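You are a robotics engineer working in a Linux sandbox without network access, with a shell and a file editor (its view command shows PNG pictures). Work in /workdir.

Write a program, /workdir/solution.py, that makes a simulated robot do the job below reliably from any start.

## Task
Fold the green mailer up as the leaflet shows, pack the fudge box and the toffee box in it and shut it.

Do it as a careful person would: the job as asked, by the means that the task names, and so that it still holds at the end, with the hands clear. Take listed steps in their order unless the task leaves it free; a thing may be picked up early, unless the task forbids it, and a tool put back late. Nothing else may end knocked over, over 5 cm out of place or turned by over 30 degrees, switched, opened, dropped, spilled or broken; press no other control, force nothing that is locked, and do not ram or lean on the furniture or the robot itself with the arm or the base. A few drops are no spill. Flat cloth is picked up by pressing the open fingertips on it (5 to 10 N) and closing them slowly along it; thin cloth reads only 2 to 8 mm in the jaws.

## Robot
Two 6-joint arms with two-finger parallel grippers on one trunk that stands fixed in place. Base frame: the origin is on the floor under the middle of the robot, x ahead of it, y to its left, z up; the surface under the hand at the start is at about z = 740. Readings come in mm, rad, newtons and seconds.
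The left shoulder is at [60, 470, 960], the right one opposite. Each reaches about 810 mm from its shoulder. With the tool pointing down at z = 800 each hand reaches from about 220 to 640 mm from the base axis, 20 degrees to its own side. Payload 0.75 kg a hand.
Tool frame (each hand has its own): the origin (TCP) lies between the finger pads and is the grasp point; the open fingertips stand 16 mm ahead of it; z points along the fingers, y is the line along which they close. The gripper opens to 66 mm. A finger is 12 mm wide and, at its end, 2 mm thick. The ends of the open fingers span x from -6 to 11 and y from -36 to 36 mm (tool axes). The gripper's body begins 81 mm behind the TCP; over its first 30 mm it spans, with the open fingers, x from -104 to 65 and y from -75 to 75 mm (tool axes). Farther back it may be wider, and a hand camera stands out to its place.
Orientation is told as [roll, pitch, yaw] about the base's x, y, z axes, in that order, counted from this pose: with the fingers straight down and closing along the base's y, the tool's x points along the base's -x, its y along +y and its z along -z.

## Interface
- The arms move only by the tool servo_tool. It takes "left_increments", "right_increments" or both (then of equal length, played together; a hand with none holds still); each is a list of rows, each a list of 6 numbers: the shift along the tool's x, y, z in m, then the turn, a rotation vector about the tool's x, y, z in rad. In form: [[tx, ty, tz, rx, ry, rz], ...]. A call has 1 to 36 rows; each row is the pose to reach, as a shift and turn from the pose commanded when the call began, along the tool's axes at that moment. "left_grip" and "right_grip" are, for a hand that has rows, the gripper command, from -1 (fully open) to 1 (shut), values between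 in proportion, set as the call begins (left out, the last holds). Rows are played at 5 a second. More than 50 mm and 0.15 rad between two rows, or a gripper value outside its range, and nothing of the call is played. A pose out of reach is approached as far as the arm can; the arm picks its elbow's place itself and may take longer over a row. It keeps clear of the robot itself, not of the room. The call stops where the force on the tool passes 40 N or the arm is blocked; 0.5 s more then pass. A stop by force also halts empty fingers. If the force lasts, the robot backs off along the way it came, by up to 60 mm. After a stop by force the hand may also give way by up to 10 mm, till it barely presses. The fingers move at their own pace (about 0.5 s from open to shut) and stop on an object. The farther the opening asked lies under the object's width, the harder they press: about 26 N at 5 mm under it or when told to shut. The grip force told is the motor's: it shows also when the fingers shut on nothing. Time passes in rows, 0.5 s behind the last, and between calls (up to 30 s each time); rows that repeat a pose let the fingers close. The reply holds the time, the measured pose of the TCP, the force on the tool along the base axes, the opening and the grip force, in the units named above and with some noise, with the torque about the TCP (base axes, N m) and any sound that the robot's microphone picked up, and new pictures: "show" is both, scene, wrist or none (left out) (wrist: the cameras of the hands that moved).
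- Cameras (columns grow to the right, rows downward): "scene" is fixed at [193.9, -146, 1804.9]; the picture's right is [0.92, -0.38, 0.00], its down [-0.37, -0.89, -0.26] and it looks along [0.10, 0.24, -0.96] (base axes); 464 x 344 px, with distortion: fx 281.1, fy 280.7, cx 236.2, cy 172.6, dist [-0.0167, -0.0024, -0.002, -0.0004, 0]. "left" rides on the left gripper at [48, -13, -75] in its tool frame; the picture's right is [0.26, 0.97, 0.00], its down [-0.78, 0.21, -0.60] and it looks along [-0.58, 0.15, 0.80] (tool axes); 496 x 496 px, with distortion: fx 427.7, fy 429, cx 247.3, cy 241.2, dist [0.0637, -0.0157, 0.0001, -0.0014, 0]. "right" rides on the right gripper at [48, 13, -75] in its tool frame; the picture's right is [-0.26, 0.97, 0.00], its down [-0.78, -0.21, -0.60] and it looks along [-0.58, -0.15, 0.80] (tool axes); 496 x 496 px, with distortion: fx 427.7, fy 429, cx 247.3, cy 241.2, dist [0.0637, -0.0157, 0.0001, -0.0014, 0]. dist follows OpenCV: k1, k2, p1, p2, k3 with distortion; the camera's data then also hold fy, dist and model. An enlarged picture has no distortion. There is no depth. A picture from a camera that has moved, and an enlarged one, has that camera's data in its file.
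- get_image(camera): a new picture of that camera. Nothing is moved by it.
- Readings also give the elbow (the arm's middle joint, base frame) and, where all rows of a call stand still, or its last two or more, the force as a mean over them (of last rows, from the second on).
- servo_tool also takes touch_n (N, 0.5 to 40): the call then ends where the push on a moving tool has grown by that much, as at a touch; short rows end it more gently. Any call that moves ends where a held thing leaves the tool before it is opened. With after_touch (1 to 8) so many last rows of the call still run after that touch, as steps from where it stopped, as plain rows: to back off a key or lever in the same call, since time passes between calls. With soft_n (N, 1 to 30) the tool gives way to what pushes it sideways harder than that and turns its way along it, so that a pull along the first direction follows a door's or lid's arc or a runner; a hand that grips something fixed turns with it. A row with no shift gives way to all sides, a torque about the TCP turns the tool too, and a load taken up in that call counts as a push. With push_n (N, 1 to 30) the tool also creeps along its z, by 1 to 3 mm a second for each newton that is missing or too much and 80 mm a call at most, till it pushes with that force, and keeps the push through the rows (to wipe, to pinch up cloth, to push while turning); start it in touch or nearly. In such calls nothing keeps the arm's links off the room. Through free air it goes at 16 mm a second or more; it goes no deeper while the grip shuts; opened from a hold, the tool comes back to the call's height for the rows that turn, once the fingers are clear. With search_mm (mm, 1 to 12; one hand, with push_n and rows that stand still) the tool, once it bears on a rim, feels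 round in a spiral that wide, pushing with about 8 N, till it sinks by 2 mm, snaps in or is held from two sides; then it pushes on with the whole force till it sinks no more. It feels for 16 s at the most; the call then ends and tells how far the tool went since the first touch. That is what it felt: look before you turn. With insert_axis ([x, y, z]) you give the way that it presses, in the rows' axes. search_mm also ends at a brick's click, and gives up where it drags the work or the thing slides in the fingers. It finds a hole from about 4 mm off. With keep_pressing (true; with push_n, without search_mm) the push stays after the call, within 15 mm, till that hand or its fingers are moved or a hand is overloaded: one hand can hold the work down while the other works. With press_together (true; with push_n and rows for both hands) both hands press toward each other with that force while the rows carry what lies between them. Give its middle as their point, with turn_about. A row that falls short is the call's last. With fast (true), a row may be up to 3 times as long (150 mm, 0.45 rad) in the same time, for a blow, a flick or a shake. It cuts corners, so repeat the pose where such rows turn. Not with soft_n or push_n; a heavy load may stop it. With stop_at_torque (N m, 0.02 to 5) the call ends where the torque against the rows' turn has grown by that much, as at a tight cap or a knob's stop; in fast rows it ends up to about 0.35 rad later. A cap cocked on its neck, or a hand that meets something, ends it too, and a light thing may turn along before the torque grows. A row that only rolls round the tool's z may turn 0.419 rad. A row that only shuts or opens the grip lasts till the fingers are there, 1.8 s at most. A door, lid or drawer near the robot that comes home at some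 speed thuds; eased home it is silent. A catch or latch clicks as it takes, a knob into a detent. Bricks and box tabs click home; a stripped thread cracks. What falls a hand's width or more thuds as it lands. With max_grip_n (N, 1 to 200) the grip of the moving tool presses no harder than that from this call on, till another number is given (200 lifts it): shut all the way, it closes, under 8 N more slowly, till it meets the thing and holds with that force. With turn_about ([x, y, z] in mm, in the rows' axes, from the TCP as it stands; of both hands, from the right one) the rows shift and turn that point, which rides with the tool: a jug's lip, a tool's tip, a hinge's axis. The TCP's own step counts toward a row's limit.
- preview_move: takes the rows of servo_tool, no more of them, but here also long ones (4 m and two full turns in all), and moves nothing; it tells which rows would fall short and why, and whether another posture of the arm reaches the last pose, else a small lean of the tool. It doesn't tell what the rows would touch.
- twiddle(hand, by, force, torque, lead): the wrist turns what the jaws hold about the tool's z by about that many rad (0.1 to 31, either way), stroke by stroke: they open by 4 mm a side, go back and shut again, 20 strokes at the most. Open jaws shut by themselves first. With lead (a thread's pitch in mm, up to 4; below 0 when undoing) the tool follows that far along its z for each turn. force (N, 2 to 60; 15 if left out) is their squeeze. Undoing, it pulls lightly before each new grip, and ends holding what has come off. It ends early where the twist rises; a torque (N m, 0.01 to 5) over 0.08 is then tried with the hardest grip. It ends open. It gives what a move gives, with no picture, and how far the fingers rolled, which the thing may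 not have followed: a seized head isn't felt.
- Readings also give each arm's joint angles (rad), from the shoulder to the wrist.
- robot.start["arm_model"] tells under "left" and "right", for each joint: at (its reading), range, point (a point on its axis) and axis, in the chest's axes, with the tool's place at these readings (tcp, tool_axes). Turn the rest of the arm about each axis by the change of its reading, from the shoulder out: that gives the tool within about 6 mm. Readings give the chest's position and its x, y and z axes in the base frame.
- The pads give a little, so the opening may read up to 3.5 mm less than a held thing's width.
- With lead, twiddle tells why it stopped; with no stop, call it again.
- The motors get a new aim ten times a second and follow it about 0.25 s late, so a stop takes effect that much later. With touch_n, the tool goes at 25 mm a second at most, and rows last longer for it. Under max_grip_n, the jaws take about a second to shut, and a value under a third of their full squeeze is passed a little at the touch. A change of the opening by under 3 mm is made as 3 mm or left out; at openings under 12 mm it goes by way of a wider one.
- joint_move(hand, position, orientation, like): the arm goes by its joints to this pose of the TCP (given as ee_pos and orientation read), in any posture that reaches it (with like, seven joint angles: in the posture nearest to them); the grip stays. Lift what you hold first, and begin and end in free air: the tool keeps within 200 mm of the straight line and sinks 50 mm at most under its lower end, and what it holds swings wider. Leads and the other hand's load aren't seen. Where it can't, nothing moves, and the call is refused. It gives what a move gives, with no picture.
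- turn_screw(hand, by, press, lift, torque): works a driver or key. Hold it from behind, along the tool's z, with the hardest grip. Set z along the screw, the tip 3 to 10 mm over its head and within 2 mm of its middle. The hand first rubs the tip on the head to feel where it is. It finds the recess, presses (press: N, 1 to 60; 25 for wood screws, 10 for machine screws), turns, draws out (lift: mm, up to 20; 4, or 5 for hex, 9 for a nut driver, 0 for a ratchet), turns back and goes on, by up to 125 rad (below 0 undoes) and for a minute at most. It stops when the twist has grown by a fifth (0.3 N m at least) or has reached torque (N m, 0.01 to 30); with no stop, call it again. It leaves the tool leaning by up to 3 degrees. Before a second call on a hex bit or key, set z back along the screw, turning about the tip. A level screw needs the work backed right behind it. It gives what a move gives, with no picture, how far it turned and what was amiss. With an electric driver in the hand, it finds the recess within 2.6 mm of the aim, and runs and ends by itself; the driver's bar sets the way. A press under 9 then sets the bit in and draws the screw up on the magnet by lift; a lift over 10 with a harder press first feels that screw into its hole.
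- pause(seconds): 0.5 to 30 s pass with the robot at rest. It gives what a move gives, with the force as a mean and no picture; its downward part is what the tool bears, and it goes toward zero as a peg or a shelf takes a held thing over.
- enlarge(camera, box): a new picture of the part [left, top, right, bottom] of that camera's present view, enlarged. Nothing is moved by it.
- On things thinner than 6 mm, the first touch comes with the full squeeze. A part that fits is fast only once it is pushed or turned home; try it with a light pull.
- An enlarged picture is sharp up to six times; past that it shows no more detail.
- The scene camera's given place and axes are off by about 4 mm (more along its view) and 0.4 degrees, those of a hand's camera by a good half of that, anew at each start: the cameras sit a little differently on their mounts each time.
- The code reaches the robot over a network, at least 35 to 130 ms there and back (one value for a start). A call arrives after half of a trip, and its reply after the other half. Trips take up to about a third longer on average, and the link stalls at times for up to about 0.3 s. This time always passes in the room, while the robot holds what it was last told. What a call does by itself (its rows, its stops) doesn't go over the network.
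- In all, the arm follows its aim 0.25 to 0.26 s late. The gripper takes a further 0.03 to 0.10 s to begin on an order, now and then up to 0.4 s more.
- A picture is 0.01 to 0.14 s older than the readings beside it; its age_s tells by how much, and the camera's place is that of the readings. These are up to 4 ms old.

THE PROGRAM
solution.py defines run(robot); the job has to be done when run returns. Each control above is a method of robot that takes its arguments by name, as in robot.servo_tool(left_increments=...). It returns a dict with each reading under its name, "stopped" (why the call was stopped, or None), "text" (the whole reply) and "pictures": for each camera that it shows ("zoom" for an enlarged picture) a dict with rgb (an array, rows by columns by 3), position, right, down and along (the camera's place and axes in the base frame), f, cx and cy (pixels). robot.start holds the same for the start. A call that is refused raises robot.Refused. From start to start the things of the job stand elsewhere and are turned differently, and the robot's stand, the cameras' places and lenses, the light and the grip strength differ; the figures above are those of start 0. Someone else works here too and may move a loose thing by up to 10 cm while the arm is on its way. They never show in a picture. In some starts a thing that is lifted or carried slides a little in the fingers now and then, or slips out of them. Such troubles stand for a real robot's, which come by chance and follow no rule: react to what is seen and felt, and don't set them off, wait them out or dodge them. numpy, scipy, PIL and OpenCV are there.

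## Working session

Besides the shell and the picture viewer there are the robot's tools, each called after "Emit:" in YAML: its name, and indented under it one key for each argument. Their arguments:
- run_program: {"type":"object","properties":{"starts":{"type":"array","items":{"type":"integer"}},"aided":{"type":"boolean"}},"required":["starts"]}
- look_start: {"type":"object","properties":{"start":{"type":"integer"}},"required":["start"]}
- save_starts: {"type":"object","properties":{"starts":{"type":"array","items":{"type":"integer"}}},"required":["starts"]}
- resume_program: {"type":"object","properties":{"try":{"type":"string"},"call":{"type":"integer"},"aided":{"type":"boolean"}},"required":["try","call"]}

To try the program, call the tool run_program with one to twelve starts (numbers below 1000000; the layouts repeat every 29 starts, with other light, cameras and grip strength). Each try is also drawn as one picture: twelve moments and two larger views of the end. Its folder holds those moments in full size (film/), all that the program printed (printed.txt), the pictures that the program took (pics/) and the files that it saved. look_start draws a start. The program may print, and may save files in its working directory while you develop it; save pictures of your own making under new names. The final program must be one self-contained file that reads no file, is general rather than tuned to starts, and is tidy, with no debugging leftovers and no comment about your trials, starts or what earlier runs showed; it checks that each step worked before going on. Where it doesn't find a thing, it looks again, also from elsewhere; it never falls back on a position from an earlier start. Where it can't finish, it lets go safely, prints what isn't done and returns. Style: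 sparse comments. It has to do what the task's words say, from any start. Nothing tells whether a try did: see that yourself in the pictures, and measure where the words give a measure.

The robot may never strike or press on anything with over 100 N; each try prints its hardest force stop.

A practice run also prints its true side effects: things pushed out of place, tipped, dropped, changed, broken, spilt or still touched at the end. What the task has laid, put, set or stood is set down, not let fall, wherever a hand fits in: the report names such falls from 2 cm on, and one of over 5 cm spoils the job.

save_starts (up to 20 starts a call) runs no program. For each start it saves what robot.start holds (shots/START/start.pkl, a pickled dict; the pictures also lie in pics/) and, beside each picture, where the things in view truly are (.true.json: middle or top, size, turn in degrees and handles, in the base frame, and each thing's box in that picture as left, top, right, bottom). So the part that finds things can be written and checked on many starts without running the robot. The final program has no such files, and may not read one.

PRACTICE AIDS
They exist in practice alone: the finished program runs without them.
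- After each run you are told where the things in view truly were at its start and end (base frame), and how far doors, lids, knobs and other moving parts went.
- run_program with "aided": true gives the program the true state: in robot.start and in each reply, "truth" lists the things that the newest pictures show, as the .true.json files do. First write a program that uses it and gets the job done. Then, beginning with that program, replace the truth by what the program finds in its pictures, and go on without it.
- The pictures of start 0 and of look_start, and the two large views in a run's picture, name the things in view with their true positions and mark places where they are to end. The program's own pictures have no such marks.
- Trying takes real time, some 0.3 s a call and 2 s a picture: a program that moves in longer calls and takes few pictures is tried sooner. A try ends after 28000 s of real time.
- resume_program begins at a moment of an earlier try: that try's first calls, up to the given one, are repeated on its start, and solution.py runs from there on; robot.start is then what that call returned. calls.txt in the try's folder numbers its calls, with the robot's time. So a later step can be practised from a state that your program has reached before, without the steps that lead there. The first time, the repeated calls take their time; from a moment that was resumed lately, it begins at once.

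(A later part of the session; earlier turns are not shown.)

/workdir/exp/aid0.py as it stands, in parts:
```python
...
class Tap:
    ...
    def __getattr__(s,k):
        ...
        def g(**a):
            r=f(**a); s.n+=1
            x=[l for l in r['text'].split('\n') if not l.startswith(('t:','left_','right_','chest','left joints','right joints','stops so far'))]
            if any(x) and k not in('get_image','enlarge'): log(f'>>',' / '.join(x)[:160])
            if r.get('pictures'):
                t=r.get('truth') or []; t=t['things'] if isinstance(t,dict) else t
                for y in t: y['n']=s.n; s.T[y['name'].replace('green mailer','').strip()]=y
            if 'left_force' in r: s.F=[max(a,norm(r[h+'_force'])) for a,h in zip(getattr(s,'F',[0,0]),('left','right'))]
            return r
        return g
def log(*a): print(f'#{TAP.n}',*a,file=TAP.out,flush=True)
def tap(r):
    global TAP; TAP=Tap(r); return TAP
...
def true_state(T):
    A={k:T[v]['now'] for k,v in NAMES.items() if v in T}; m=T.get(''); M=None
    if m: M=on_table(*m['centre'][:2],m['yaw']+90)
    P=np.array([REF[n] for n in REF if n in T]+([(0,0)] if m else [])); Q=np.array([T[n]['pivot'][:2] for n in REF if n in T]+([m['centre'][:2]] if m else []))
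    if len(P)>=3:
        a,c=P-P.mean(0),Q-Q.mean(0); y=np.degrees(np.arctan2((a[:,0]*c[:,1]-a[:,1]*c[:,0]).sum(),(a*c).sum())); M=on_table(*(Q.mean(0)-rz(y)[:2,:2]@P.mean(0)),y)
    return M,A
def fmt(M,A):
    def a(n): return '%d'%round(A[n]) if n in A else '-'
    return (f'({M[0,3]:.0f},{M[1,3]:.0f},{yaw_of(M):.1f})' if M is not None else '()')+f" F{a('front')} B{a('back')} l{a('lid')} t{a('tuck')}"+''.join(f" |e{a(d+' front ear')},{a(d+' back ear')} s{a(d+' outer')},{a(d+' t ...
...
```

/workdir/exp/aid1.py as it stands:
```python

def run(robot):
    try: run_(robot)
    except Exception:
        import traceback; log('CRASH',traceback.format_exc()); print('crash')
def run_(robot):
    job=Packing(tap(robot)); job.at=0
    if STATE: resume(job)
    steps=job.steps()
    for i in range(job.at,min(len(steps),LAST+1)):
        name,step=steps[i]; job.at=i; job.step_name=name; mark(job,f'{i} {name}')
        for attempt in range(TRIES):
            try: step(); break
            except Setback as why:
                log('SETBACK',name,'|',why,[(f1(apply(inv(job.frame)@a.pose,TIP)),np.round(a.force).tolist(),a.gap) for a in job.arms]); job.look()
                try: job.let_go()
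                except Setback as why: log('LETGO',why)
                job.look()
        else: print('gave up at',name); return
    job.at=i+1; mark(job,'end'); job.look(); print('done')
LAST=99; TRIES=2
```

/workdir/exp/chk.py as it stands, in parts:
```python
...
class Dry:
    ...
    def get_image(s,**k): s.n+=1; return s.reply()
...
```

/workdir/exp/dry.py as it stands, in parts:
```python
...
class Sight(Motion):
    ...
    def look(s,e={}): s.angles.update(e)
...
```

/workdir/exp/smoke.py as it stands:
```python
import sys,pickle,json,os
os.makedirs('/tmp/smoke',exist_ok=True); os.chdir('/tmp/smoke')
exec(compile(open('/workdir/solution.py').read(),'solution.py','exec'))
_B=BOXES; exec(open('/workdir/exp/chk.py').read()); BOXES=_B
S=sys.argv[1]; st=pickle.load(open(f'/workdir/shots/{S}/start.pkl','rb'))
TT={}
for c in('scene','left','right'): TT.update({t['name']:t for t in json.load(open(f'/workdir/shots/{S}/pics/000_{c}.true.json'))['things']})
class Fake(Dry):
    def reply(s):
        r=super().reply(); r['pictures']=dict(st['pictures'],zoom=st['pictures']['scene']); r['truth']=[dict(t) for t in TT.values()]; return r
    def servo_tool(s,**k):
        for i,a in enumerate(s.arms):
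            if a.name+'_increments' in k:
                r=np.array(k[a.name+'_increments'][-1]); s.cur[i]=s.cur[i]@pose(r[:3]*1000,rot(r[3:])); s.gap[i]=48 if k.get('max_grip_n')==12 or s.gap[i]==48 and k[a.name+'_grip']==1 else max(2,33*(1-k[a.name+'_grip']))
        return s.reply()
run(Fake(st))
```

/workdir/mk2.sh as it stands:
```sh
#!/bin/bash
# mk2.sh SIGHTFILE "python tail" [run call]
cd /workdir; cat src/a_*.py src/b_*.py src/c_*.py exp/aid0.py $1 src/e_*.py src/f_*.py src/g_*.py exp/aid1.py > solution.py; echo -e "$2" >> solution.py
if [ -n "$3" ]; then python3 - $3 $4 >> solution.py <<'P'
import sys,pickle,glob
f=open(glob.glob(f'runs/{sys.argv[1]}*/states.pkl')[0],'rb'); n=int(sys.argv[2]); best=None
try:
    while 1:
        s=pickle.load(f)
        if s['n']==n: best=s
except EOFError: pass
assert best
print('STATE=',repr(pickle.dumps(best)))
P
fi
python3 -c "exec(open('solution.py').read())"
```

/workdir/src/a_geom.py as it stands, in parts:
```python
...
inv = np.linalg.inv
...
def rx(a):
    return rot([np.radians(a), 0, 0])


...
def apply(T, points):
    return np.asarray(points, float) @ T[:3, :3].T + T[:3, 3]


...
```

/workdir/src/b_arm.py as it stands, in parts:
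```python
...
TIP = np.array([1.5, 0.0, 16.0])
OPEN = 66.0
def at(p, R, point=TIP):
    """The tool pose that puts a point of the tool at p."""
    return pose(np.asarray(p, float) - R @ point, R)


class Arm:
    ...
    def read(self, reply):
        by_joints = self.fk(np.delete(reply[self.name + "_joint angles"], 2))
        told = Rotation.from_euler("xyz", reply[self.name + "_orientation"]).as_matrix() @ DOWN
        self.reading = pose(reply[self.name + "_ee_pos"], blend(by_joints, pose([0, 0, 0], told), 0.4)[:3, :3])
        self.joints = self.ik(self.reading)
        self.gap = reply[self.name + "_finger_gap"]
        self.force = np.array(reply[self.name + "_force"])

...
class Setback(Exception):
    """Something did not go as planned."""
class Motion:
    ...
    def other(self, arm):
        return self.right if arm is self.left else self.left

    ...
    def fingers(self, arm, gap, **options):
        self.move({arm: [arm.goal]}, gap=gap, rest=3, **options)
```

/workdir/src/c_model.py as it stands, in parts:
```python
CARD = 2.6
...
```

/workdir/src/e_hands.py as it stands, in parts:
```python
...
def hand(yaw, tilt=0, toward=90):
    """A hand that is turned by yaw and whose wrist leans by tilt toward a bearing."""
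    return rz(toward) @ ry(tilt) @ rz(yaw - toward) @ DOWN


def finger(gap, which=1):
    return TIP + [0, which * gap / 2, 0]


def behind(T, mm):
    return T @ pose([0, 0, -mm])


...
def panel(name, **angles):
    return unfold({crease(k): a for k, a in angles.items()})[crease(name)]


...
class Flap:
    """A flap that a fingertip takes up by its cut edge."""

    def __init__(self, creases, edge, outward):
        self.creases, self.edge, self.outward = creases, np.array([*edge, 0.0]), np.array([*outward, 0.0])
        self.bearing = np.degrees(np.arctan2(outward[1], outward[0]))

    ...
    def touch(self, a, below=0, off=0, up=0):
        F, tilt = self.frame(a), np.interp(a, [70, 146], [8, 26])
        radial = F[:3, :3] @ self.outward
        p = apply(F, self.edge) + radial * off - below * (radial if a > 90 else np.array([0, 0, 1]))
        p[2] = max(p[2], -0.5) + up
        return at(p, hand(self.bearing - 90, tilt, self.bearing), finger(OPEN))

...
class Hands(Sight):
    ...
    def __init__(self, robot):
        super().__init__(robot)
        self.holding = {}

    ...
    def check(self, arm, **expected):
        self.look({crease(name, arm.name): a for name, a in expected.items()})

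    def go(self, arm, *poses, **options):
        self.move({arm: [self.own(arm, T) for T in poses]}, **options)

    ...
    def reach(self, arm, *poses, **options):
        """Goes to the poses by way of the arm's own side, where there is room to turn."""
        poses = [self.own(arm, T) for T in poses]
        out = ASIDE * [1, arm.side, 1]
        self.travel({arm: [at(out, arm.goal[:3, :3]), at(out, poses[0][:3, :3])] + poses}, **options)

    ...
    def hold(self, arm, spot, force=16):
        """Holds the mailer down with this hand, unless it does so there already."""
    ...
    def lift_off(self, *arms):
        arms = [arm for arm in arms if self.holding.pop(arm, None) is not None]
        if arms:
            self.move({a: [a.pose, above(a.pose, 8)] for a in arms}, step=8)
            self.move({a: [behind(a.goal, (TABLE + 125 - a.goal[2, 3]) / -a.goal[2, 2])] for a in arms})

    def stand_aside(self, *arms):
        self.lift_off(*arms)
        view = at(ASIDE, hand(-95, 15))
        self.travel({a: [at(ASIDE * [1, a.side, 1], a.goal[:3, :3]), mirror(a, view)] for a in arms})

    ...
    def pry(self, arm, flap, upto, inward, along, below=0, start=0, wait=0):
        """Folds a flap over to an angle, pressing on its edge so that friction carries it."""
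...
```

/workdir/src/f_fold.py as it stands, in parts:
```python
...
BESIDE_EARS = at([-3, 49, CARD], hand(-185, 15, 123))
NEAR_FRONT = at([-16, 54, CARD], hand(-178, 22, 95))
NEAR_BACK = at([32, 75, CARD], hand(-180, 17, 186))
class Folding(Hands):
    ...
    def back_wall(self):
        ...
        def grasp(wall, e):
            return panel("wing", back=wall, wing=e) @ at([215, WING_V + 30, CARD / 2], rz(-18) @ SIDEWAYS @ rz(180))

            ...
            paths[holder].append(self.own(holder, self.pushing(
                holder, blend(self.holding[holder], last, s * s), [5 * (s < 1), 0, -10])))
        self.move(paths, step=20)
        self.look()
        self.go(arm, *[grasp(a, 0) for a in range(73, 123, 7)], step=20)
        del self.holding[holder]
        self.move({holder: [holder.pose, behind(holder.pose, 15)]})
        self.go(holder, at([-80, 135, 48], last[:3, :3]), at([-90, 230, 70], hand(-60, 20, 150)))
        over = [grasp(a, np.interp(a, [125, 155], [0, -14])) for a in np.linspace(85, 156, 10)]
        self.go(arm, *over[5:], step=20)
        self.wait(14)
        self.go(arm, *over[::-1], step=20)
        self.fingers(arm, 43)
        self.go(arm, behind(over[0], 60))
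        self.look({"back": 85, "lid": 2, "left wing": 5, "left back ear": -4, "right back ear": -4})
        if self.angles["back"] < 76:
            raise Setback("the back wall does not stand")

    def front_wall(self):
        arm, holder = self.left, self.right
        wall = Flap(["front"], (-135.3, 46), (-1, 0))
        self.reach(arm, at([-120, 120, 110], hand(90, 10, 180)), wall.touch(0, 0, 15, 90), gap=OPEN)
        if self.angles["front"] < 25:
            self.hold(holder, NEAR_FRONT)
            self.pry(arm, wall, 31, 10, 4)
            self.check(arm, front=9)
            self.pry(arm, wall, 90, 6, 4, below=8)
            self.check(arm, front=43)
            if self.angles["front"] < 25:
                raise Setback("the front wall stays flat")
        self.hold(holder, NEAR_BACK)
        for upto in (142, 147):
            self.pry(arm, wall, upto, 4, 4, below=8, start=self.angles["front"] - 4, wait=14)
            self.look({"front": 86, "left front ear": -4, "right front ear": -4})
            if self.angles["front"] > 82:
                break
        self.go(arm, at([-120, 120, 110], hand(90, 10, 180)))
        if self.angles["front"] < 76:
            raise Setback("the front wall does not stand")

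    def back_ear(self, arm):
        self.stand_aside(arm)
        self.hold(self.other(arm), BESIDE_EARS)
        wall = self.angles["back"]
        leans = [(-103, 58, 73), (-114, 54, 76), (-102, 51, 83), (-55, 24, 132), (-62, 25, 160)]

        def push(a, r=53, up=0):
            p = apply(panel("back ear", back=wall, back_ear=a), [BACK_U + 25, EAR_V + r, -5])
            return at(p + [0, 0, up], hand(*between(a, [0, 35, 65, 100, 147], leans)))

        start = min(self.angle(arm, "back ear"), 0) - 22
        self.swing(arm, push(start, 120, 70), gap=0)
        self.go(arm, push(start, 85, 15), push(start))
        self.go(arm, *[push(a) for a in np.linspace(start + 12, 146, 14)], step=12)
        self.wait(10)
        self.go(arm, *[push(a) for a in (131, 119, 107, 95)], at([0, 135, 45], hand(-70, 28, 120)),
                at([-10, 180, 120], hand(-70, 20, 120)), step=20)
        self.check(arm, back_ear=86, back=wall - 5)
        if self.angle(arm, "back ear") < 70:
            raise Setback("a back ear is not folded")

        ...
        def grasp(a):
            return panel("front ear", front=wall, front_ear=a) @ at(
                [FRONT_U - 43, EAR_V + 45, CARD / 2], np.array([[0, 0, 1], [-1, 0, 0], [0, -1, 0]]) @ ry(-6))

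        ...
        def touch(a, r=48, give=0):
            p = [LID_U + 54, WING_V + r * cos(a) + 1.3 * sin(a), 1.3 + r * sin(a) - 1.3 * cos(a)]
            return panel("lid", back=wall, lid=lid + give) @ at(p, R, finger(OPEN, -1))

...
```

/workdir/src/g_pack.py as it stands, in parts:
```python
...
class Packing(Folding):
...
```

```bash
cd /workdir && python3 - <<'P'
import re
s=open('src/f_fold.py').read()
s=s.replace('''NEAR_FRONT =''','''ON_FRONT_WALL = at([-77, 35, CARD], hand(-70, 36, 178))
NEAR_FRONT =''')
old=s[s.index("        self.go(arm, *over[::-1], step=20)"):s.index("    def back_ear(")]
new='''        self.go(arm, *over[::-1], step=20)
        self.look({"back": 92, "lid": 3, "left back ear": -4, "right back ear": -4})
        if self.angles["front"] < 8:
            self.tip_forward(arm, lambda a: grasp(96 + a / 5, 0))
        self.fingers(arm, 43)
        self.go(arm, behind(over[0], 60))
        self.look({"back": 86})
        if self.angles["back"] < 76:
            raise Setback("the back wall does not stand")

    def tip_forward(self, arm, grasp):
        """Breaks in the front crease by tipping the base up while the front wall is held flat."""
        def tipped(*angles):
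            self.go(arm, *[inv(panel("front", front=a)) @ grasp(a) for a in angles], step=20)

        self.hold(self.other(arm), ON_FRONT_WALL, 17)
        tipped(8, 16, 24, 32, 40, 48, 55)
        tipped(45, 35, 25)
        self.lift_off(self.other(arm))
        tipped(16, 8, 0)
        self.angles["front"] = 18

    def front_wall(self):
        arm, holder = self.left, self.right
        wall = Flap(["front"], (-135.3, 26), (-1, 0), rx(-12))
        self.reach(arm, at([-120, 120, 110], hand(90, 10, 180)), wall.touch(0, 0, 15, 90), gap=OPEN)
        if self.angles["front"] < 35:
            self.hold(holder, NEAR_FRONT)
            if self.angles["front"] < 4:
                self.pry(arm, wall, 31, 10, 4)
                self.check(arm, front=6)
            self.pry(arm, wall, 90, 5, 4, below=8, start=max(0, self.angles["front"] - 4))
            self.check(arm, front=43)
            if self.angles["front"] < 25:
                raise Setback("the front wall stays flat")
        self.hold(holder, NEAR_BACK)
        for upto in (142, 147):
            self.pry(arm, wall, upto, 4, 4, below=8, start=self.angles["front"] - 4, wait=14)
            self.look({"front": 86, "left front ear": -4, "right front ear": -4})
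            if self.angles["front"] > 82:
                break
        self.go(arm, at([-120, 120, 110], hand(90, 10, 180)))
        if self.angles["front"] < 76:
            raise Setback("the front wall does not stand")

'''
s=s.replace(old,new)
s=s.replace("for a in np.linspace(85, 156, 10)]\n        self.go(arm, *over[5:], step=20)","for a in np.linspace(96, 156, 9)]\n        self.go(arm, *over[4:], step=20)")
open('src/f_fold.py','w').write(s)
s=open('src/e_hands.py').read()
s=s.replace('''    def __init__(self, creases, edge, outward):
        self.creases, self.edge, self.outward = creases, np.array([*edge, 0.0]), np.array([*outward, 0.0])
''','''    def __init__(self, creases, edge, outward, lean=np.eye(3)):
        self.creases, self.lean = creases, lean
        self.edge, self.outward = np.array([*edge, 0.0]), np.array([*outward, 0.0])
''').replace("return at(p, hand(self.bearing - 90, tilt, self.bearing), finger(OPEN))","return at(p, self.lean @ hand(self.bearing - 90, tilt, self.bearing), finger(OPEN))")
open('src/e_hands.py','w').write(s)
P
python3 exp/dry.py 9 1 2
```

```text
== 1 the back wall 65 0
tip_forward:110  511 r.rail~plate:0
tip_forward:113  545 r.rail~plate:0
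== 2 the front wall 165 249
front_wall:120 T 589 l.rail~hand:1 l.body~hand:2
front_wall:122 T 625 r.big~hand:1
front_wall:130  688 r.cam~lid:6 r.cam~Rwing:6
front_wall:130  691 r.cam~lid:5 r.cam~Rwing:6
front_wall:130  693 r.cam~lid:5 r.cam~Rwing:6
225.80000000000004 100
```

```bash
cd /workdir && python3 - <<'P'
s=open('src/f_fold.py').read()
s=s.replace("ON_FRONT_WALL = at([-77, 35, CARD], hand(-70, 36, 178))","ON_FRONT_WALL = at([-77, 40, CARD], hand(-150, 20, 130))")
s=s.replace('''        tipped(16, 8, 0)
''','''        tipped(16, 8, 0)
        self.stand_aside(self.other(arm))
''')
s=s.replace('''        self.hold(self.other(arm), ON_FRONT_WALL, 17)
        tipped(8, 16, 24, 32, 40, 48, 55)
''','''        self.hold(self.other(arm), ON_FRONT_WALL, 17)
        tipped(8, 16, 24, 32, 40, 47)
''').replace("tipped(45, 35, 25)","tipped(38, 30, 22)").replace("tipped(16, 8, 0)","tipped(14, 7, 0)").replace('self.angles["front"] = 18','self.angles["front"] = 15')
open('src/f_fold.py','w').write(s)
P
python3 exp/dry.py 9 1 2; cat exp/opt.py | cut -c1-260; sed -n 60,100p exp/chk.py | cut -c1-260
```

```text
== 1 the back wall 65 0
== 2 the front wall 170 249
front_wall:131  691 r.cam~lid:6 r.cam~Rwing:6
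front_wall:131  694 r.cam~lid:5 r.cam~Rwing:6
front_wall:131  696 r.cam~lid:5 r.cam~Rwing:6
226.40000000000006 100
import glob,pickle
for f in sorted(glob.glob('/workdir/src/[abc]_*.py'))+['/workdir/exp/dbg.py','/workdir/exp/h.py','/workdir/exp/chk.py']: exec(open(f).read())
from scipy.spatial import cKDTree
import functools
hand_points=functools.lru_cache(None)(hand_points)
_st=pickle.load(open('/workdir/shots/11/start.pkl','rb')); L,R=Arm('left',_st),Arm('right',_st)
LIM=np.array([(-3,3),(-1.85,1.25),(0.3,3.05),(-3.1,3.1),(.3,2.2),(-3.1,3.1)])
def world(arm,M,T): return M@(T if arm.side>0 else MIRROR@T@MIRROR)
def A(**k): return {n.replace('_',' '):v for n,v in k.items()}
def score(arm,M,T,ang,gap=0,touch=(),other=None,soft=()):
    W=world(arm,M,T); q=arm.ik(W); d=clear(arm,W,gap,M,ang,other)
    d={k:v+(10 if k[1] in soft else 0) for k,v in d.items() if not(k[0]=='finger' and k[1] in touch)}
    m=np.minimum(q-LIM[:,0],LIM[:,1]-q)*100; d['joint',f'q{m.argmin()}']=m.min()
    k=min(d,key=d.get); return d[k],k,q
def tree(arm,M,T,gap=0): return cKDTree(apply(world(arm,M,T),np.vstack(list(hand_points(arm.side,gap).values()))))
def show(arm,M,T,ang,tag='',**k):
    s,key,q=score(arm,M,T,ang,**k); print(tag,round(s),key,np.round(np.degrees(q)).astype(int).tolist())
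def search(f,lo,hi,n=150,keep=3,seed=0,polish=60):
    rng=np.random.default_rng(seed); lo,hi=np.array(lo,float),np.array(hi,float)
    X=rng.uniform(lo,hi,(n,len(lo))); S=np.array([f(x)[0] for x in X]); out=[]
    for i in np.argsort(-S)[:keep]:
        x,s=X[i],S[i]
        for j in range(polish):
            y=np.clip(x+rng.normal(size=len(x))*(hi-lo)*.08*(1-j/polish*.8),lo,hi); t=f(y)[0]
            if t>s: x,s=y,t
        print(np.round(x).astype(int).tolist(),round(s,1),f(x)[1]); out.append(x)
    return out
def worst(it): return min(it,key=lambda r:r[0])[:2]
def pen(T,ang,name,gap=0,sign=1):
    Q=apply(inv(unfold(ang)[name])@T,hand_points(1,gap)['finger']); i=np.clip(np.round(Q[:,:2]+[400,450]).astype(int),0,899)
    m=(_SD[name][i[:,0],i[:,1]]==0); return (Q[m,2] if sign>0 else CARD-Q[m,2]).max() if m.any() else -9
                    if not lo<q[jj]<hi: notes.add(f'{a.name[0]} LIMIT q{jj}')
                if np.abs(q-a.ik(old[i])).max()>.45: notes.add(f'{a.name[0]} JUMP')
                e,w,_=o.links(o.ik(s.cur[1-i]))
                tree=cKDTree(apply(s.cur[1-i],np.vstack(list(hand_points(o.side,s.gap[1-i]).values()))))
                for key,d in clear(a,s.cur[i],s.gap[i],s.M,ang,tree).items():
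                    key=(a.name[0],)+key; worst[key]=min(worst.get(key,99),d)
        x=[f'{h}.{p}~{n.replace("left ","L").replace("right ","R")}:{d:.0f}' for (h,p,n),d in worst.items() if d<(s.near if p!='finger' or n in('hand','plate') else 3)]
        if x or notes: print(s.n,*sorted(notes),*x)
        return s.reply()
def dry(fn,start=11):
    Arm.lead=lambda self,q:np.zeros(6)
    global DRY
    DRY=Dry(pickle.load(open(f'/workdir/shots/{start}/start.pkl','rb'))); fn(DRY); print('time',DRY.t,'calls',DRY.n)
def draw(idx,views=((-60,25),(0,0),(90,0),(0,90)),sc=.62):
    rows=[]
    for k in idx:
        cur,gap,M,ang=DRY.poses[k]; Fr=unfold(ang); ims=[]
        for az,el in views:
            im=np.full((300,380,3),255,np.uint8); V=ry(-el)@rz(-az)
            def px(P): Q=(P-M[:3,3]-[0,0,90])@V.T; return np.c_[190-Q[:,1]*sc,170-Q[:,2]*sc].astype(np.int32)
            cv2.polylines(im,[px(np.array([[182,-500,740],[182,-500,832],[182,500,832],[182,500,740.]]))],True,(0,0,0))
            for i,a in enumerate(DRY.arms):
                for part,P in hand_points(a.side,gap[i]).items():
                    for x,y in px(apply(cur[i],P)): cv2.circle(im,(int(x),int(y)),0,[(200,90,0),(0,60,220)][i])
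            for n,p in PANELS.items(): cv2.polylines(im,[px(apply(M@Fr[n],np.c_[p[3],np.ones(len(p[3]))]))],True,(0,120,0))
            cv2.putText(im,f'{k}',(2,12),0,.4,(0,0,0)); ims.append(im)
        rows.append(np.hstack(ims))
    cv2.imwrite('/workdir/pics/z.png',np.vstack(rows))
```

```bash
cd /workdir && python3 - <<'P'
s=open('exp/aid0.py').read()
s=s.replace("""            return r
        return g
""","""            if k in('servo_tool','pause') and JOB: trace(s,k,a,r)
            return r
        return g
JOB=None; WATCH=()
def trace(s,k,a,r):
    import sys; f=sys._getframe(2); w=[]
    while f and f.f_code.co_name not in('run_','run'):
        if f.f_code.co_name not in('move','go','swing','travel','<lambda>','<listcomp>'): w.append(f'{f.f_code.co_name}:{f.f_lineno-f.f_code.co_firstlineno}')
        f=f.f_back
    I=inv(JOB.frame); x=[]
    for arm in JOB.arms:
        if arm.name+'_increments' in a or arm in JOB.holding:
            arm.read(r); x.append(f"{arm.name[0]} {np.round(apply(I@arm.pose,TIP)).astype(int).tolist()} F{np.round(arm.force).astype(int).tolist()} g{arm.gap:.1f}".replace(', ',','))
    t=''
    if getattr(JOB,'at',-1) in WATCH and not {'reach','stand_aside','lift_off'}&{y.split(':')[0] for y in w}:
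        n0=s.n
        for c in ['scene']+[h for h in('left','right') if h+'_increments' in a]: s.get_image(camera=c)
        t=fmt(*true_state({n:y for n,y in s.T.items() if y['n']>n0}))
    with open('trace.txt','a') as o: print(f'#{s.n}',getattr(JOB,'at',''),'<'.join(w[:2]),*x,t,file=o)
""")
open('exp/aid0.py','w').write(s)
s=open('exp/aid1.py').read()
s=s.replace("    job=Packing(tap(robot)); job.at=0\n","    global JOB\n    JOB=job=Packing(tap(robot)); job.at=0\n")
open('exp/aid1.py','w').write(s)
P
./mk2.sh exp/stub.py "LAST=0;WATCH=(0,)" && python3 exp/smoke.py 0; head -5 /tmp/smoke/trace.txt; grep -c . /tmp/smoke/log.txt; grep -A8 CRASH /tmp/smoke/log.txt; ./mk2.sh exp/stub.py ""
```

```text
gave up at laying out the work
#8 0 calibrate:3<prepare:1 l [0,3,91] F[0,0,0] g66.0 r [-30,-293,104] F[0,0,0] g66.0 (302,195,5.8) F- B- l- t- |e0,0 s0,0,0 w0 |e0,0 s0,0,0 w0
#12 0 calibrate:3<prepare:1 l [95,44,71] F[0,0,0] g66.0 r [55,-353,71] F[0,0,0] g66.0 (302,195,5.8) F- B- l- t- |e0,0 s0,0,0 w0 |e0,0 s0,0,0 w0
#16 0 calibrate:3<prepare:1 l [16,15,82] F[0,0,0] g66.0 r [-16,-309,80] F[0,0,0] g66.0 (302,195,5.8) F- B- l- t- |e0,0 s0,0,0 w0 |e0,0 s0,0,0 w0
#20 0 calibrate:3<prepare:1 l [116,-18,101] F[0,0,0] g66.0 r [87,-295,101] F[0,0,0] g66.0 (302,195,5.8) F- B- l- t- |e0,0 s0,0,0 w0 |e0,0 s0,0,0 w0
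#24 0 calibrate:3<prepare:1 l [-20,38,90] F[0,0,0] g66.0 r [-58,-321,93] F[0,0,0] g66.0 (302,195,5.8) F- B- l- t- |e0,0 s0,0,0 w0 |e0,0 s0,0,0 w0
43
```

Emit:
run_program:
  starts: [0,9,15,18]
  aided: true

```text
start 0: the program ran to its end; ended at 5 s after 6 calls; force stops 0; side effects: none; picture: runs/063_start0/film.png
truly, at the start (base frame, mm): green mailer middle [302.0, 195.0, 741.0], turned -84.0 degrees; fudge box middle [382.0, 495.0, 751.0], turned 18.0 degrees; green mailer inside top [306.0, 196.0, 743.0], turned -84.0 degrees; toffee box middle [359.0, -255.0, 750.0], turned -170.0 degrees; green mailer left inner wall middle [280.0, 412.0, 741.0], turned to 0.0 degrees (shut 90.0, open 0.0); green mailer right wall top middle [320.0, 15.0, 741.0], turned to 0.0 degrees (shut 90.0, open 0.0); green mailer right inner wall middle [324.0, -22.0, 741.0], turned to 0.0 degrees (shut 90.0, open 0.0); green mailer left wall top middle [284.0, 375.0, 741.0], turned to 0.0 degrees (shut 90.0, open 0.0); green mailer right outer wall middle [317.0, 53.0, 741.0], turned to 0.0 degrees (shut 90.0, open 0.0); green mailer left back ear middle [388.0, 340.0, 741.0], turned to 0.0 degrees (shut 90.0, open 0.0); green mailer right back ear middle [415.0, 71.0, 741.0], turned to 0.0 degrees (shut 90.0, open 0.0); green mailer left outer wall middle [288.0, 338.0, 741.0], turned to 0.0 degrees (shut 90.0, open 0.0); green mailer right front ear middle [217.0, 51.0, 741.0], turned to -0.0 degrees (shut 90.0, open 0.0); green mailer left lid wing middle [491.0, 338.0, 741.0], turned to 0.0 degrees (shut 90.0, open 0.0); green mailer right lid wing middle [515.0, 93.0, 741.0], turned to 0.0 degrees (shut 90.0, open 0.0); green mailer left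 front ear middle [190.0, 320.0, 741.0], turned to -0.0 degrees (shut 90.0, open 0.0)
truly, at the end (base frame, mm): green mailer middle [302.0, 195.0, 741.0], turned -84.0 degrees; fudge box middle [382.0, 495.0, 751.0], turned 18.0 degrees; green mailer inside top [306.0, 196.0, 743.0], turned -84.0 degrees; toffee box middle [359.0, -255.0, 750.0], turned -170.0 degrees; green mailer back wall middle [403.0, 206.0, 741.0], turned to -0.0 degrees (shut 90.0, open 0.0); green mailer left back ear middle [388.0, 340.0, 741.0], turned to 0.0 degrees (shut 90.0, open 0.0); green mailer lid middle [502.0, 215.0, 741.0], turned to 0.0 degrees (shut 90.0, open 0.0); green mailer left lid wing middle [491.0, 338.0, 741.0], turned to 0.0 degrees (shut 90.0, open 0.0); green mailer left outer wall middle [288.0, 338.0, 741.0], turned to 0.0 degrees (shut 90.0, open 0.0); green mailer right inner wall middle [324.0, -22.0, 741.0], turned to 0.0 degrees (shut 90.0, open 0.0); green mailer left wall top middle [284.0, 375.0, 741.0], turned to 0.0 degrees (shut 90.0, open 0.0); green mailer right wall top middle [320.0, 15.0, 741.0], turned to 0.0 degrees (shut 90.0, open 0.0); green mailer right back ear middle [415.0, 71.0, 741.0], turned to 0.0 degrees (shut 90.0, open 0.0); green mailer left inner wall middle [280.0, 412.0, 741.0], turned to 0.0 degrees (shut 90.0, open 0.0); green mailer front wall middle [202.0, 185.0, 741.0], turned to 0.0 degrees (shut 90.0, open 0.0); green mailer right lid wing middle [515.0, 93.0, 741.0], turned to 0.0 degrees (shut 90.0, open 0.0)
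truly, parts that move: green mailer left inner wall turns from 90 (shut) to 0 (open) degrees: 0 at the start, 0 to 0 on the way, 0 at the end; green mailer right wall top turns from 90 (shut) to 0 (open) degrees: 0 at the start, 0 to 0 on the way, 0 at the end; green mailer right inner wall turns from 90 (shut) to 0 (open) degrees: 0 at the start, 0 to 0 on the way, 0 at the end; green mailer left wall top turns from 90 (shut) to 0 (open) degrees: 0 at the start, 0 to 0 on the way, 0 at the end; green mailer right outer wall turns from 90 (shut) to 0 (open) degrees: 0 at the start, 0 to 0 on the way, 0 at the end; green mailer left back ear turns from 90 (shut) to 0 (open) degrees: 0 at the start, 0 to 0 on the way, 0 at the end; green mailer right back ear turns from 90 (shut) to 0 (open) degrees: 0 at the start, 0 to 0 on the way, 0 at the end; green mailer left outer wall turns from 90 (shut) to 0 (open) degrees: 0 at the start, 0 to 0 on the way, 0 at the end
crash

start 9: the program ran to its end; ended at 613 s after 357 calls; force stops 0; side effects: none; picture: runs/063_start9/film.png
truly, at the start (base frame, mm): green mailer middle [329.0, -77.0, 741.0], turned -130.0 degrees; fudge box middle [374.0, 345.0, 751.0], turned -173.0 degrees; green mailer inside top [332.0, -79.0, 743.0], turned -130.0 degrees; toffee box middle [322.0, -391.0, 750.0], turned 53.0 degrees; green mailer right back ear middle [320.0, -244.0, 741.0], turned to 0.0 degrees (shut 90.0, open 0.0); green mailer back wall middle [407.0, -141.0, 741.0], turned to -0.0 degrees (shut 90.0, open 0.0); green mailer right lid wing middle [406.0, -300.0, 741.0], turned to 0.0 degrees (shut 90.0, open 0.0); green mailer right outer wall middle [238.0, -187.0, 741.0], turned to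 0.0 degrees (shut 90.0, open 0.0); green mailer lid middle [484.0, -205.0, 741.0], turned to 0.0 degrees (shut 90.0, open 0.0); green mailer right wall top middle [214.0, -216.0, 741.0], turned to 0.0 degrees (shut 90.0, open 0.0); green mailer left front ear middle [339.0, 91.0, 741.0], turned to -0.0 degrees (shut 90.0, open 0.0); green mailer right inner wall middle [190.0, -245.0, 741.0], turned to 0.0 degrees (shut 90.0, open 0.0); green mailer front wall middle [252.0, -12.0, 741.0], turned to 0.0 degrees (shut 90.0, open 0.0); green mailer left outer wall middle [421.0, 33.0, 741.0], turned to 0.0 degrees (shut 90.0, open 0.0); green mailer tuck flap middle [558.0, -266.0, 741.0], turned to -0.0 degrees (shut 90.0, open 0.0); green mailer right front ear middle [166.0, -117.0, 741.0], turned to -0.0 degrees (shut 90.0, open 0.0)
truly, at the end (base frame, mm): green mailer middle [485.0, 8.0, 741.0], turned -135.0 degrees; fudge box middle [384.0, 445.0, 751.0], turned 180.0 degrees; green mailer inside top [488.0, 5.0, 743.0], turned -135.0 degrees; toffee box middle [384.0, -447.0, 750.0], turned 0.0 degrees; green mailer right lid wing middle [455.0, -137.0, 876.0], turned to 0.1 degrees (shut 90.0, open 0.0); green mailer right inner wall middle [330.0, -146.0, 742.0], turned to 0.0 degrees (shut 90.0, open 0.0); green mailer right wall top middle [357.0, -119.0, 742.0], turned to 0.3 degrees (shut 90.0, open 0.0); green mailer right back ear middle [433.0, -103.0, 778.0], turned to 69.6 degrees (shut 90.0, open 0.0); green mailer right outer wall middle [384.0, -93.0, 742.0], turned to 0.1 degrees (shut 90.0, open 0.0); green mailer front wall middle [436.0, 58.0, 776.0], turned to 83.7 degrees (shut 90.0, open 0.0); green mailer right front ear middle [381.0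, -38.0, 778.0], turned to 87.0 degrees (shut 90.0, open 0.0); green mailer left front ear middle [532.0, 111.0, 778.0], turned to 87.7 degrees (shut 90.0, open 0.0); green mailer lid middle [543.0, -51.0, 875.0], turned to -0.9 degrees (shut 90.0, open 0.0); green mailer tuck flap middle [552.0, -59.0, 970.0], turned to -1.2 degrees (shut 90.0, open 0.0); green mailer back wall middle [535.0, -42.0, 776.0], turned to 83.8 degrees (shut 90.0, open 0.0); green mailer left outer wall middle [587.0, 108.0, 742.0], turned to 0.2 degrees (shut 90.0, open 0.0)
truly, parts that move: green mailer right back ear turns from 90 (shut) to 0 (open) degrees: 0 at the start, -4.6 to 145.6 on the way, 69.6 at the end; green mailer back wall turns from 90 (shut) to 0 (open) degrees: -0 at the start, -0 to 114.2 on the way, 83.8 at the end; green mailer right lid wing turns from 90 (shut) to 0 (open) degrees: 0 at the start, 0 to 0.1 on the way, 0.1 at the end; green mailer right outer wall turns from 90 (shut) to 0 (open) degrees: 0 at the start, 0 to 3 on the way, 0.1 at the end; green mailer lid turns from 90 (shut) to 0 (open) degrees: 0 at the start, -8.6 to 19.9 on the way, -0.9 at the end; green mailer right wall top turns from 90 (shut) to 0 (open) degrees: 0 at the start, 0 to 0.4 on the way, 0.3 at the end; green mailer left front ear turns from 90 (shut) to 0 (open) degrees: -0 at the start, -16.4 to 147.9 on the way, 87.7 at the end; green mailer right inner wall turns from 90 (shut) to 0 (open) degrees: 0 at the start, 0 to 0 on the way, 0 at the end
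gave up at leaning the lid back

start 15: the program ran to its end; ended at 622 s after 375 calls; force stops 0; side effects: none; picture: runs/063_start15/film.png
truly, at the start (base frame, mm): green mailer middle [296.0, -104.0, 741.0], turned -68.0 degrees; fudge box middle [388.0, 326.0, 751.0], turned -117.0 degrees; green mailer inside top [300.0, -102.0, 743.0], turned -68.0 degrees; toffee box middle [436.0, -494.0, 750.0], turned 154.0 degrees; green mailer left outer wall middle [244.0, 29.0, 741.0], turned to 0.0 degrees (shut 90.0, open 0.0); green mailer left back ear middle [340.0, 58.0, 741.0], turned to 0.0 degrees (shut 90.0, open 0.0); green mailer left wall top middle [230.0, 64.0, 741.0], turned to 0.0 degrees (shut 90.0, open 0.0); green mailer right inner wall middle [376.0, -307.0, 741.0], turned to 0.0 degrees (shut 90.0, open 0.0); green mailer left inner wall middle [216.0, 99.0, 741.0], turned to 0.0 degrees (shut 90.0, open 0.0); green mailer right wall top middle [363.0, -272.0, 741.0], turned to 0.0 degrees (shut 90.0, open 0.0); green mailer right outer wall middle [349.0, -237.0, 741.0], turned to 0.0 degrees (shut 90.0, open 0.0); green mailer back wall middle [391.0, -67.0, 741.0], turned to -0.0 degrees (shut 90.0, open 0.0); green mailer left front ear middle [154.0, -15.0, 741.0], turned to -0.0 degrees (shut 90.0, open 0.0); green mailer left lid wing middle [439.0, 85.0, 741.0], turned to 0.0 degrees (shut 90.0, open 0.0); green mailer right back ear middle [439.0, -193.0, 741.0], turned to 0.0 degrees (shut 90.0, open 0.0); green mailer right front ear middle [253.0, -266.0, 741.0], turned to -0.0 degrees (shut 90.0, open 0.0)
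truly, at the end (base frame, mm): green mailer middle [482.0, 6.0, 741.0], turned -136.0 degrees; fudge box middle [389.0, 445.0, 751.0], turned 180.0 degrees; green mailer inside top [485.0, 4.0, 743.0], turned -136.0 degrees; toffee box middle [436.0, -494.0, 750.0], turned 154.0 degrees; green mailer right lid wing middle [451.0, -139.0, 875.0], turned to 0.1 degrees (shut 90.0, open 0.0); green mailer right inner wall middle [325.0, -144.0, 742.0], turned to -0.0 degrees (shut 90.0, open 0.0); green mailer right back ear middle [429.0, -104.0, 778.0], turned to 70.2 degrees (shut 90.0, open 0.0); green mailer right wall top middle [352.0, -119.0, 742.0], turned to 0.3 degrees (shut 90.0, open 0.0); green mailer right outer wall middle [379.0, -92.0, 742.0], turned to 0.1 degrees (shut 90.0, open 0.0); green mailer front wall middle [434.0, 57.0, 776.0], turned to 84.0 degrees (shut 90.0, open 0.0); green mailer right front ear middle [378.0, -38.0, 778.0], turned to 87.4 degrees (shut 90.0, open 0.0); green mailer left front ear middle [531.0, 109.0, 778.0], turned to 88.0 degrees (shut 90.0, open 0.0); green mailer lid middle [540.0, -54.0, 874.0], turned to -1.0 degrees (shut 90.0, open 0.0); green mailer tuck flap middle [549.0, -64.0, 969.0], turned to -1.1 degrees (shut 90.0, open 0.0); green mailer back wall middle [531.0, -45.0, 776.0], turned to 83.3 degrees (shut 90.0, open 0.0); green mailer left outer wall middle [586.0, 105.0, 742.0], turned to 0.4 degrees (shut 90.0, open 0.0)
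truly, parts that move: green mailer left outer wall turns from 90 (shut) to 0 (open) degrees: 0 at the start, -0.4 to 2 on the way, 0.4 at the end; green mailer left back ear turns from 90 (shut) to 0 (open) degrees: 0 at the start, -14.4 to 143.6 on the way, 85 at the end; green mailer left wall top turns from 90 (shut) to 0 (open) degrees: 0 at the start, 0 to 0.3 on the way, 0.3 at the end; green mailer right inner wall turns from 90 (shut) to 0 (open) degrees: 0 at the start, 0 to 0 on the way, -0 at the end; green mailer left inner wall turns from 90 (shut) to 0 (open) degrees: 0 at the start, 0 to 0 on the way, 0 at the end; green mailer right wall top turns from 90 (shut) to 0 (open) degrees: 0 at the start, 0 to 0.4 on the way, 0.3 at the end; green mailer right outer wall turns from 90 (shut) to 0 (open) degrees: 0 at the start, 0 to 2.1 on the way, 0.1 at the end; green mailer back wall turns from 90 (shut) to 0 (open) degrees: -0 at the start, -0.1 to 114.6 on the way, 83.3 at the end
gave up at leaning the lid back

start 18: the program ran to its end; ended at 3 s after 5 calls; force stops 0; side effects: none; picture: runs/063_start18/film.png
truly, at the start (base frame, mm): green mailer middle [344.0, -173.0, 741.0], turned -119.0 degrees; fudge box middle [378.0, 340.0, 751.0], turned -25.0 degrees; green mailer inside top [347.0, -175.0, 743.0], turned -119.0 degrees; toffee box middle [402.0, -476.0, 750.0], turned 59.0 degrees; green mailer right back ear middle [365.0, -340.0, 741.0], turned to 0.0 degrees (shut 90.0, open 0.0); green mailer right wall top middle [255.0, -331.0, 741.0], turned to 0.0 degrees (shut 90.0, open 0.0); green mailer right lid wing middle [459.0, -379.0, 741.0], turned to 0.0 degrees (shut 90.0, open 0.0); green mailer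 right outer wall middle [274.0, -298.0, 741.0], turned to 0.0 degrees (shut 90.0, open 0.0); green mailer right inner wall middle [237.0, -363.0, 741.0], turned to 0.0 degrees (shut 90.0, open 0.0); green mailer back wall middle [432.0, -223.0, 741.0], turned to -0.0 degrees (shut 90.0, open 0.0); green mailer left front ear middle [323.0, -7.0, 741.0], turned to -0.0 degrees (shut 90.0, open 0.0); green mailer lid middle [519.0, -271.0, 741.0], turned to 0.0 degrees (shut 90.0, open 0.0); green mailer right front ear middle [191.0, -242.0, 741.0], turned to -0.0 degrees (shut 90.0, open 0.0); green mailer front wall middle [256.0, -124.0, 741.0], turned to 0.0 degrees (shut 90.0, open 0.0); green mailer left outer wall middle [414.0, -48.0, 741.0], turned to 0.0 degrees (shut 90.0, open 0.0); green mailer left wall top middle [432.0, -15.0, 741.0], turned to 0.0 degrees (shut 90.0, open 0.0)
truly, at the end (base frame, mm): green mailer middle [344.0, -173.0, 741.0], turned -119.0 degrees; fudge box middle [378.0, 340.0, 751.0], turned -25.0 degrees; green mailer inside top [347.0, -175.0, 743.0], turned -119.0 degrees; toffee box middle [402.0, -476.0, 750.0], turned 59.0 degrees; green mailer right outer wall middle [274.0, -298.0, 741.0], turned to 0.0 degrees (shut 90.0, open 0.0); green mailer front wall middle [256.0, -124.0, 741.0], turned to 0.0 degrees (shut 90.0, open 0.0); green mailer left front ear middle [323.0, -7.0, 741.0], turned to -0.0 degrees (shut 90.0, open 0.0); green mailer back wall middle [432.0, -223.0, 741.0], turned to -0.0 degrees (shut 90.0, open 0.0); green mailer right front ear middle [191.0, -242.0, 741.0], turned to -0.0 degrees (shut 90.0, open 0.0); green mailer right wall top middle [255.0, -331.0, 741.0], turned to 0.0 degrees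 (shut 90.0, open 0.0); green mailer right back ear middle [365.0, -340.0, 741.0], turned to 0.0 degrees (shut 90.0, open 0.0); green mailer left inner wall middle [451.0, 17.0, 741.0], turned to 0.0 degrees (shut 90.0, open 0.0); green mailer left wall top middle [432.0, -15.0, 741.0], turned to 0.0 degrees (shut 90.0, open 0.0); green mailer right inner wall middle [237.0, -363.0, 741.0], turned to 0.0 degrees (shut 90.0, open 0.0); green mailer left outer wall middle [414.0, -48.0, 741.0], turned to 0.0 degrees (shut 90.0, open 0.0); green mailer left back ear middle [497.0, -104.0, 741.0], turned to 0.0 degrees (shut 90.0, open 0.0)
truly, parts that move: green mailer right back ear turns from 90 (shut) to 0 (open) degrees: 0 at the start, 0 to 0 on the way, 0 at the end; green mailer right wall top turns from 90 (shut) to 0 (open) degrees: 0 at the start, 0 to 0 on the way, 0 at the end; green mailer right lid wing turns from 90 (shut) to 0 (open) degrees: 0 at the start, 0 to 0 on the way, 0 at the end; green mailer right outer wall turns from 90 (shut) to 0 (open) degrees: 0 at the start, 0 to 0 on the way, 0 at the end; green mailer right inner wall turns from 90 (shut) to 0 (open) degrees: 0 at the start, 0 to 0 on the way, 0 at the end; green mailer back wall turns from 90 (shut) to 0 (open) degrees: -0 at the start, -0 to -0 on the way, -0 at the end; green mailer left front ear turns from 90 (shut) to 0 (open) degrees: -0 at the start, -0 to -0 on the way, -0 at the end; green mailer lid turns from 90 (shut) to 0 (open) degrees: 0 at the start, 0 to 0 on the way, 0 at the end
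crash
```

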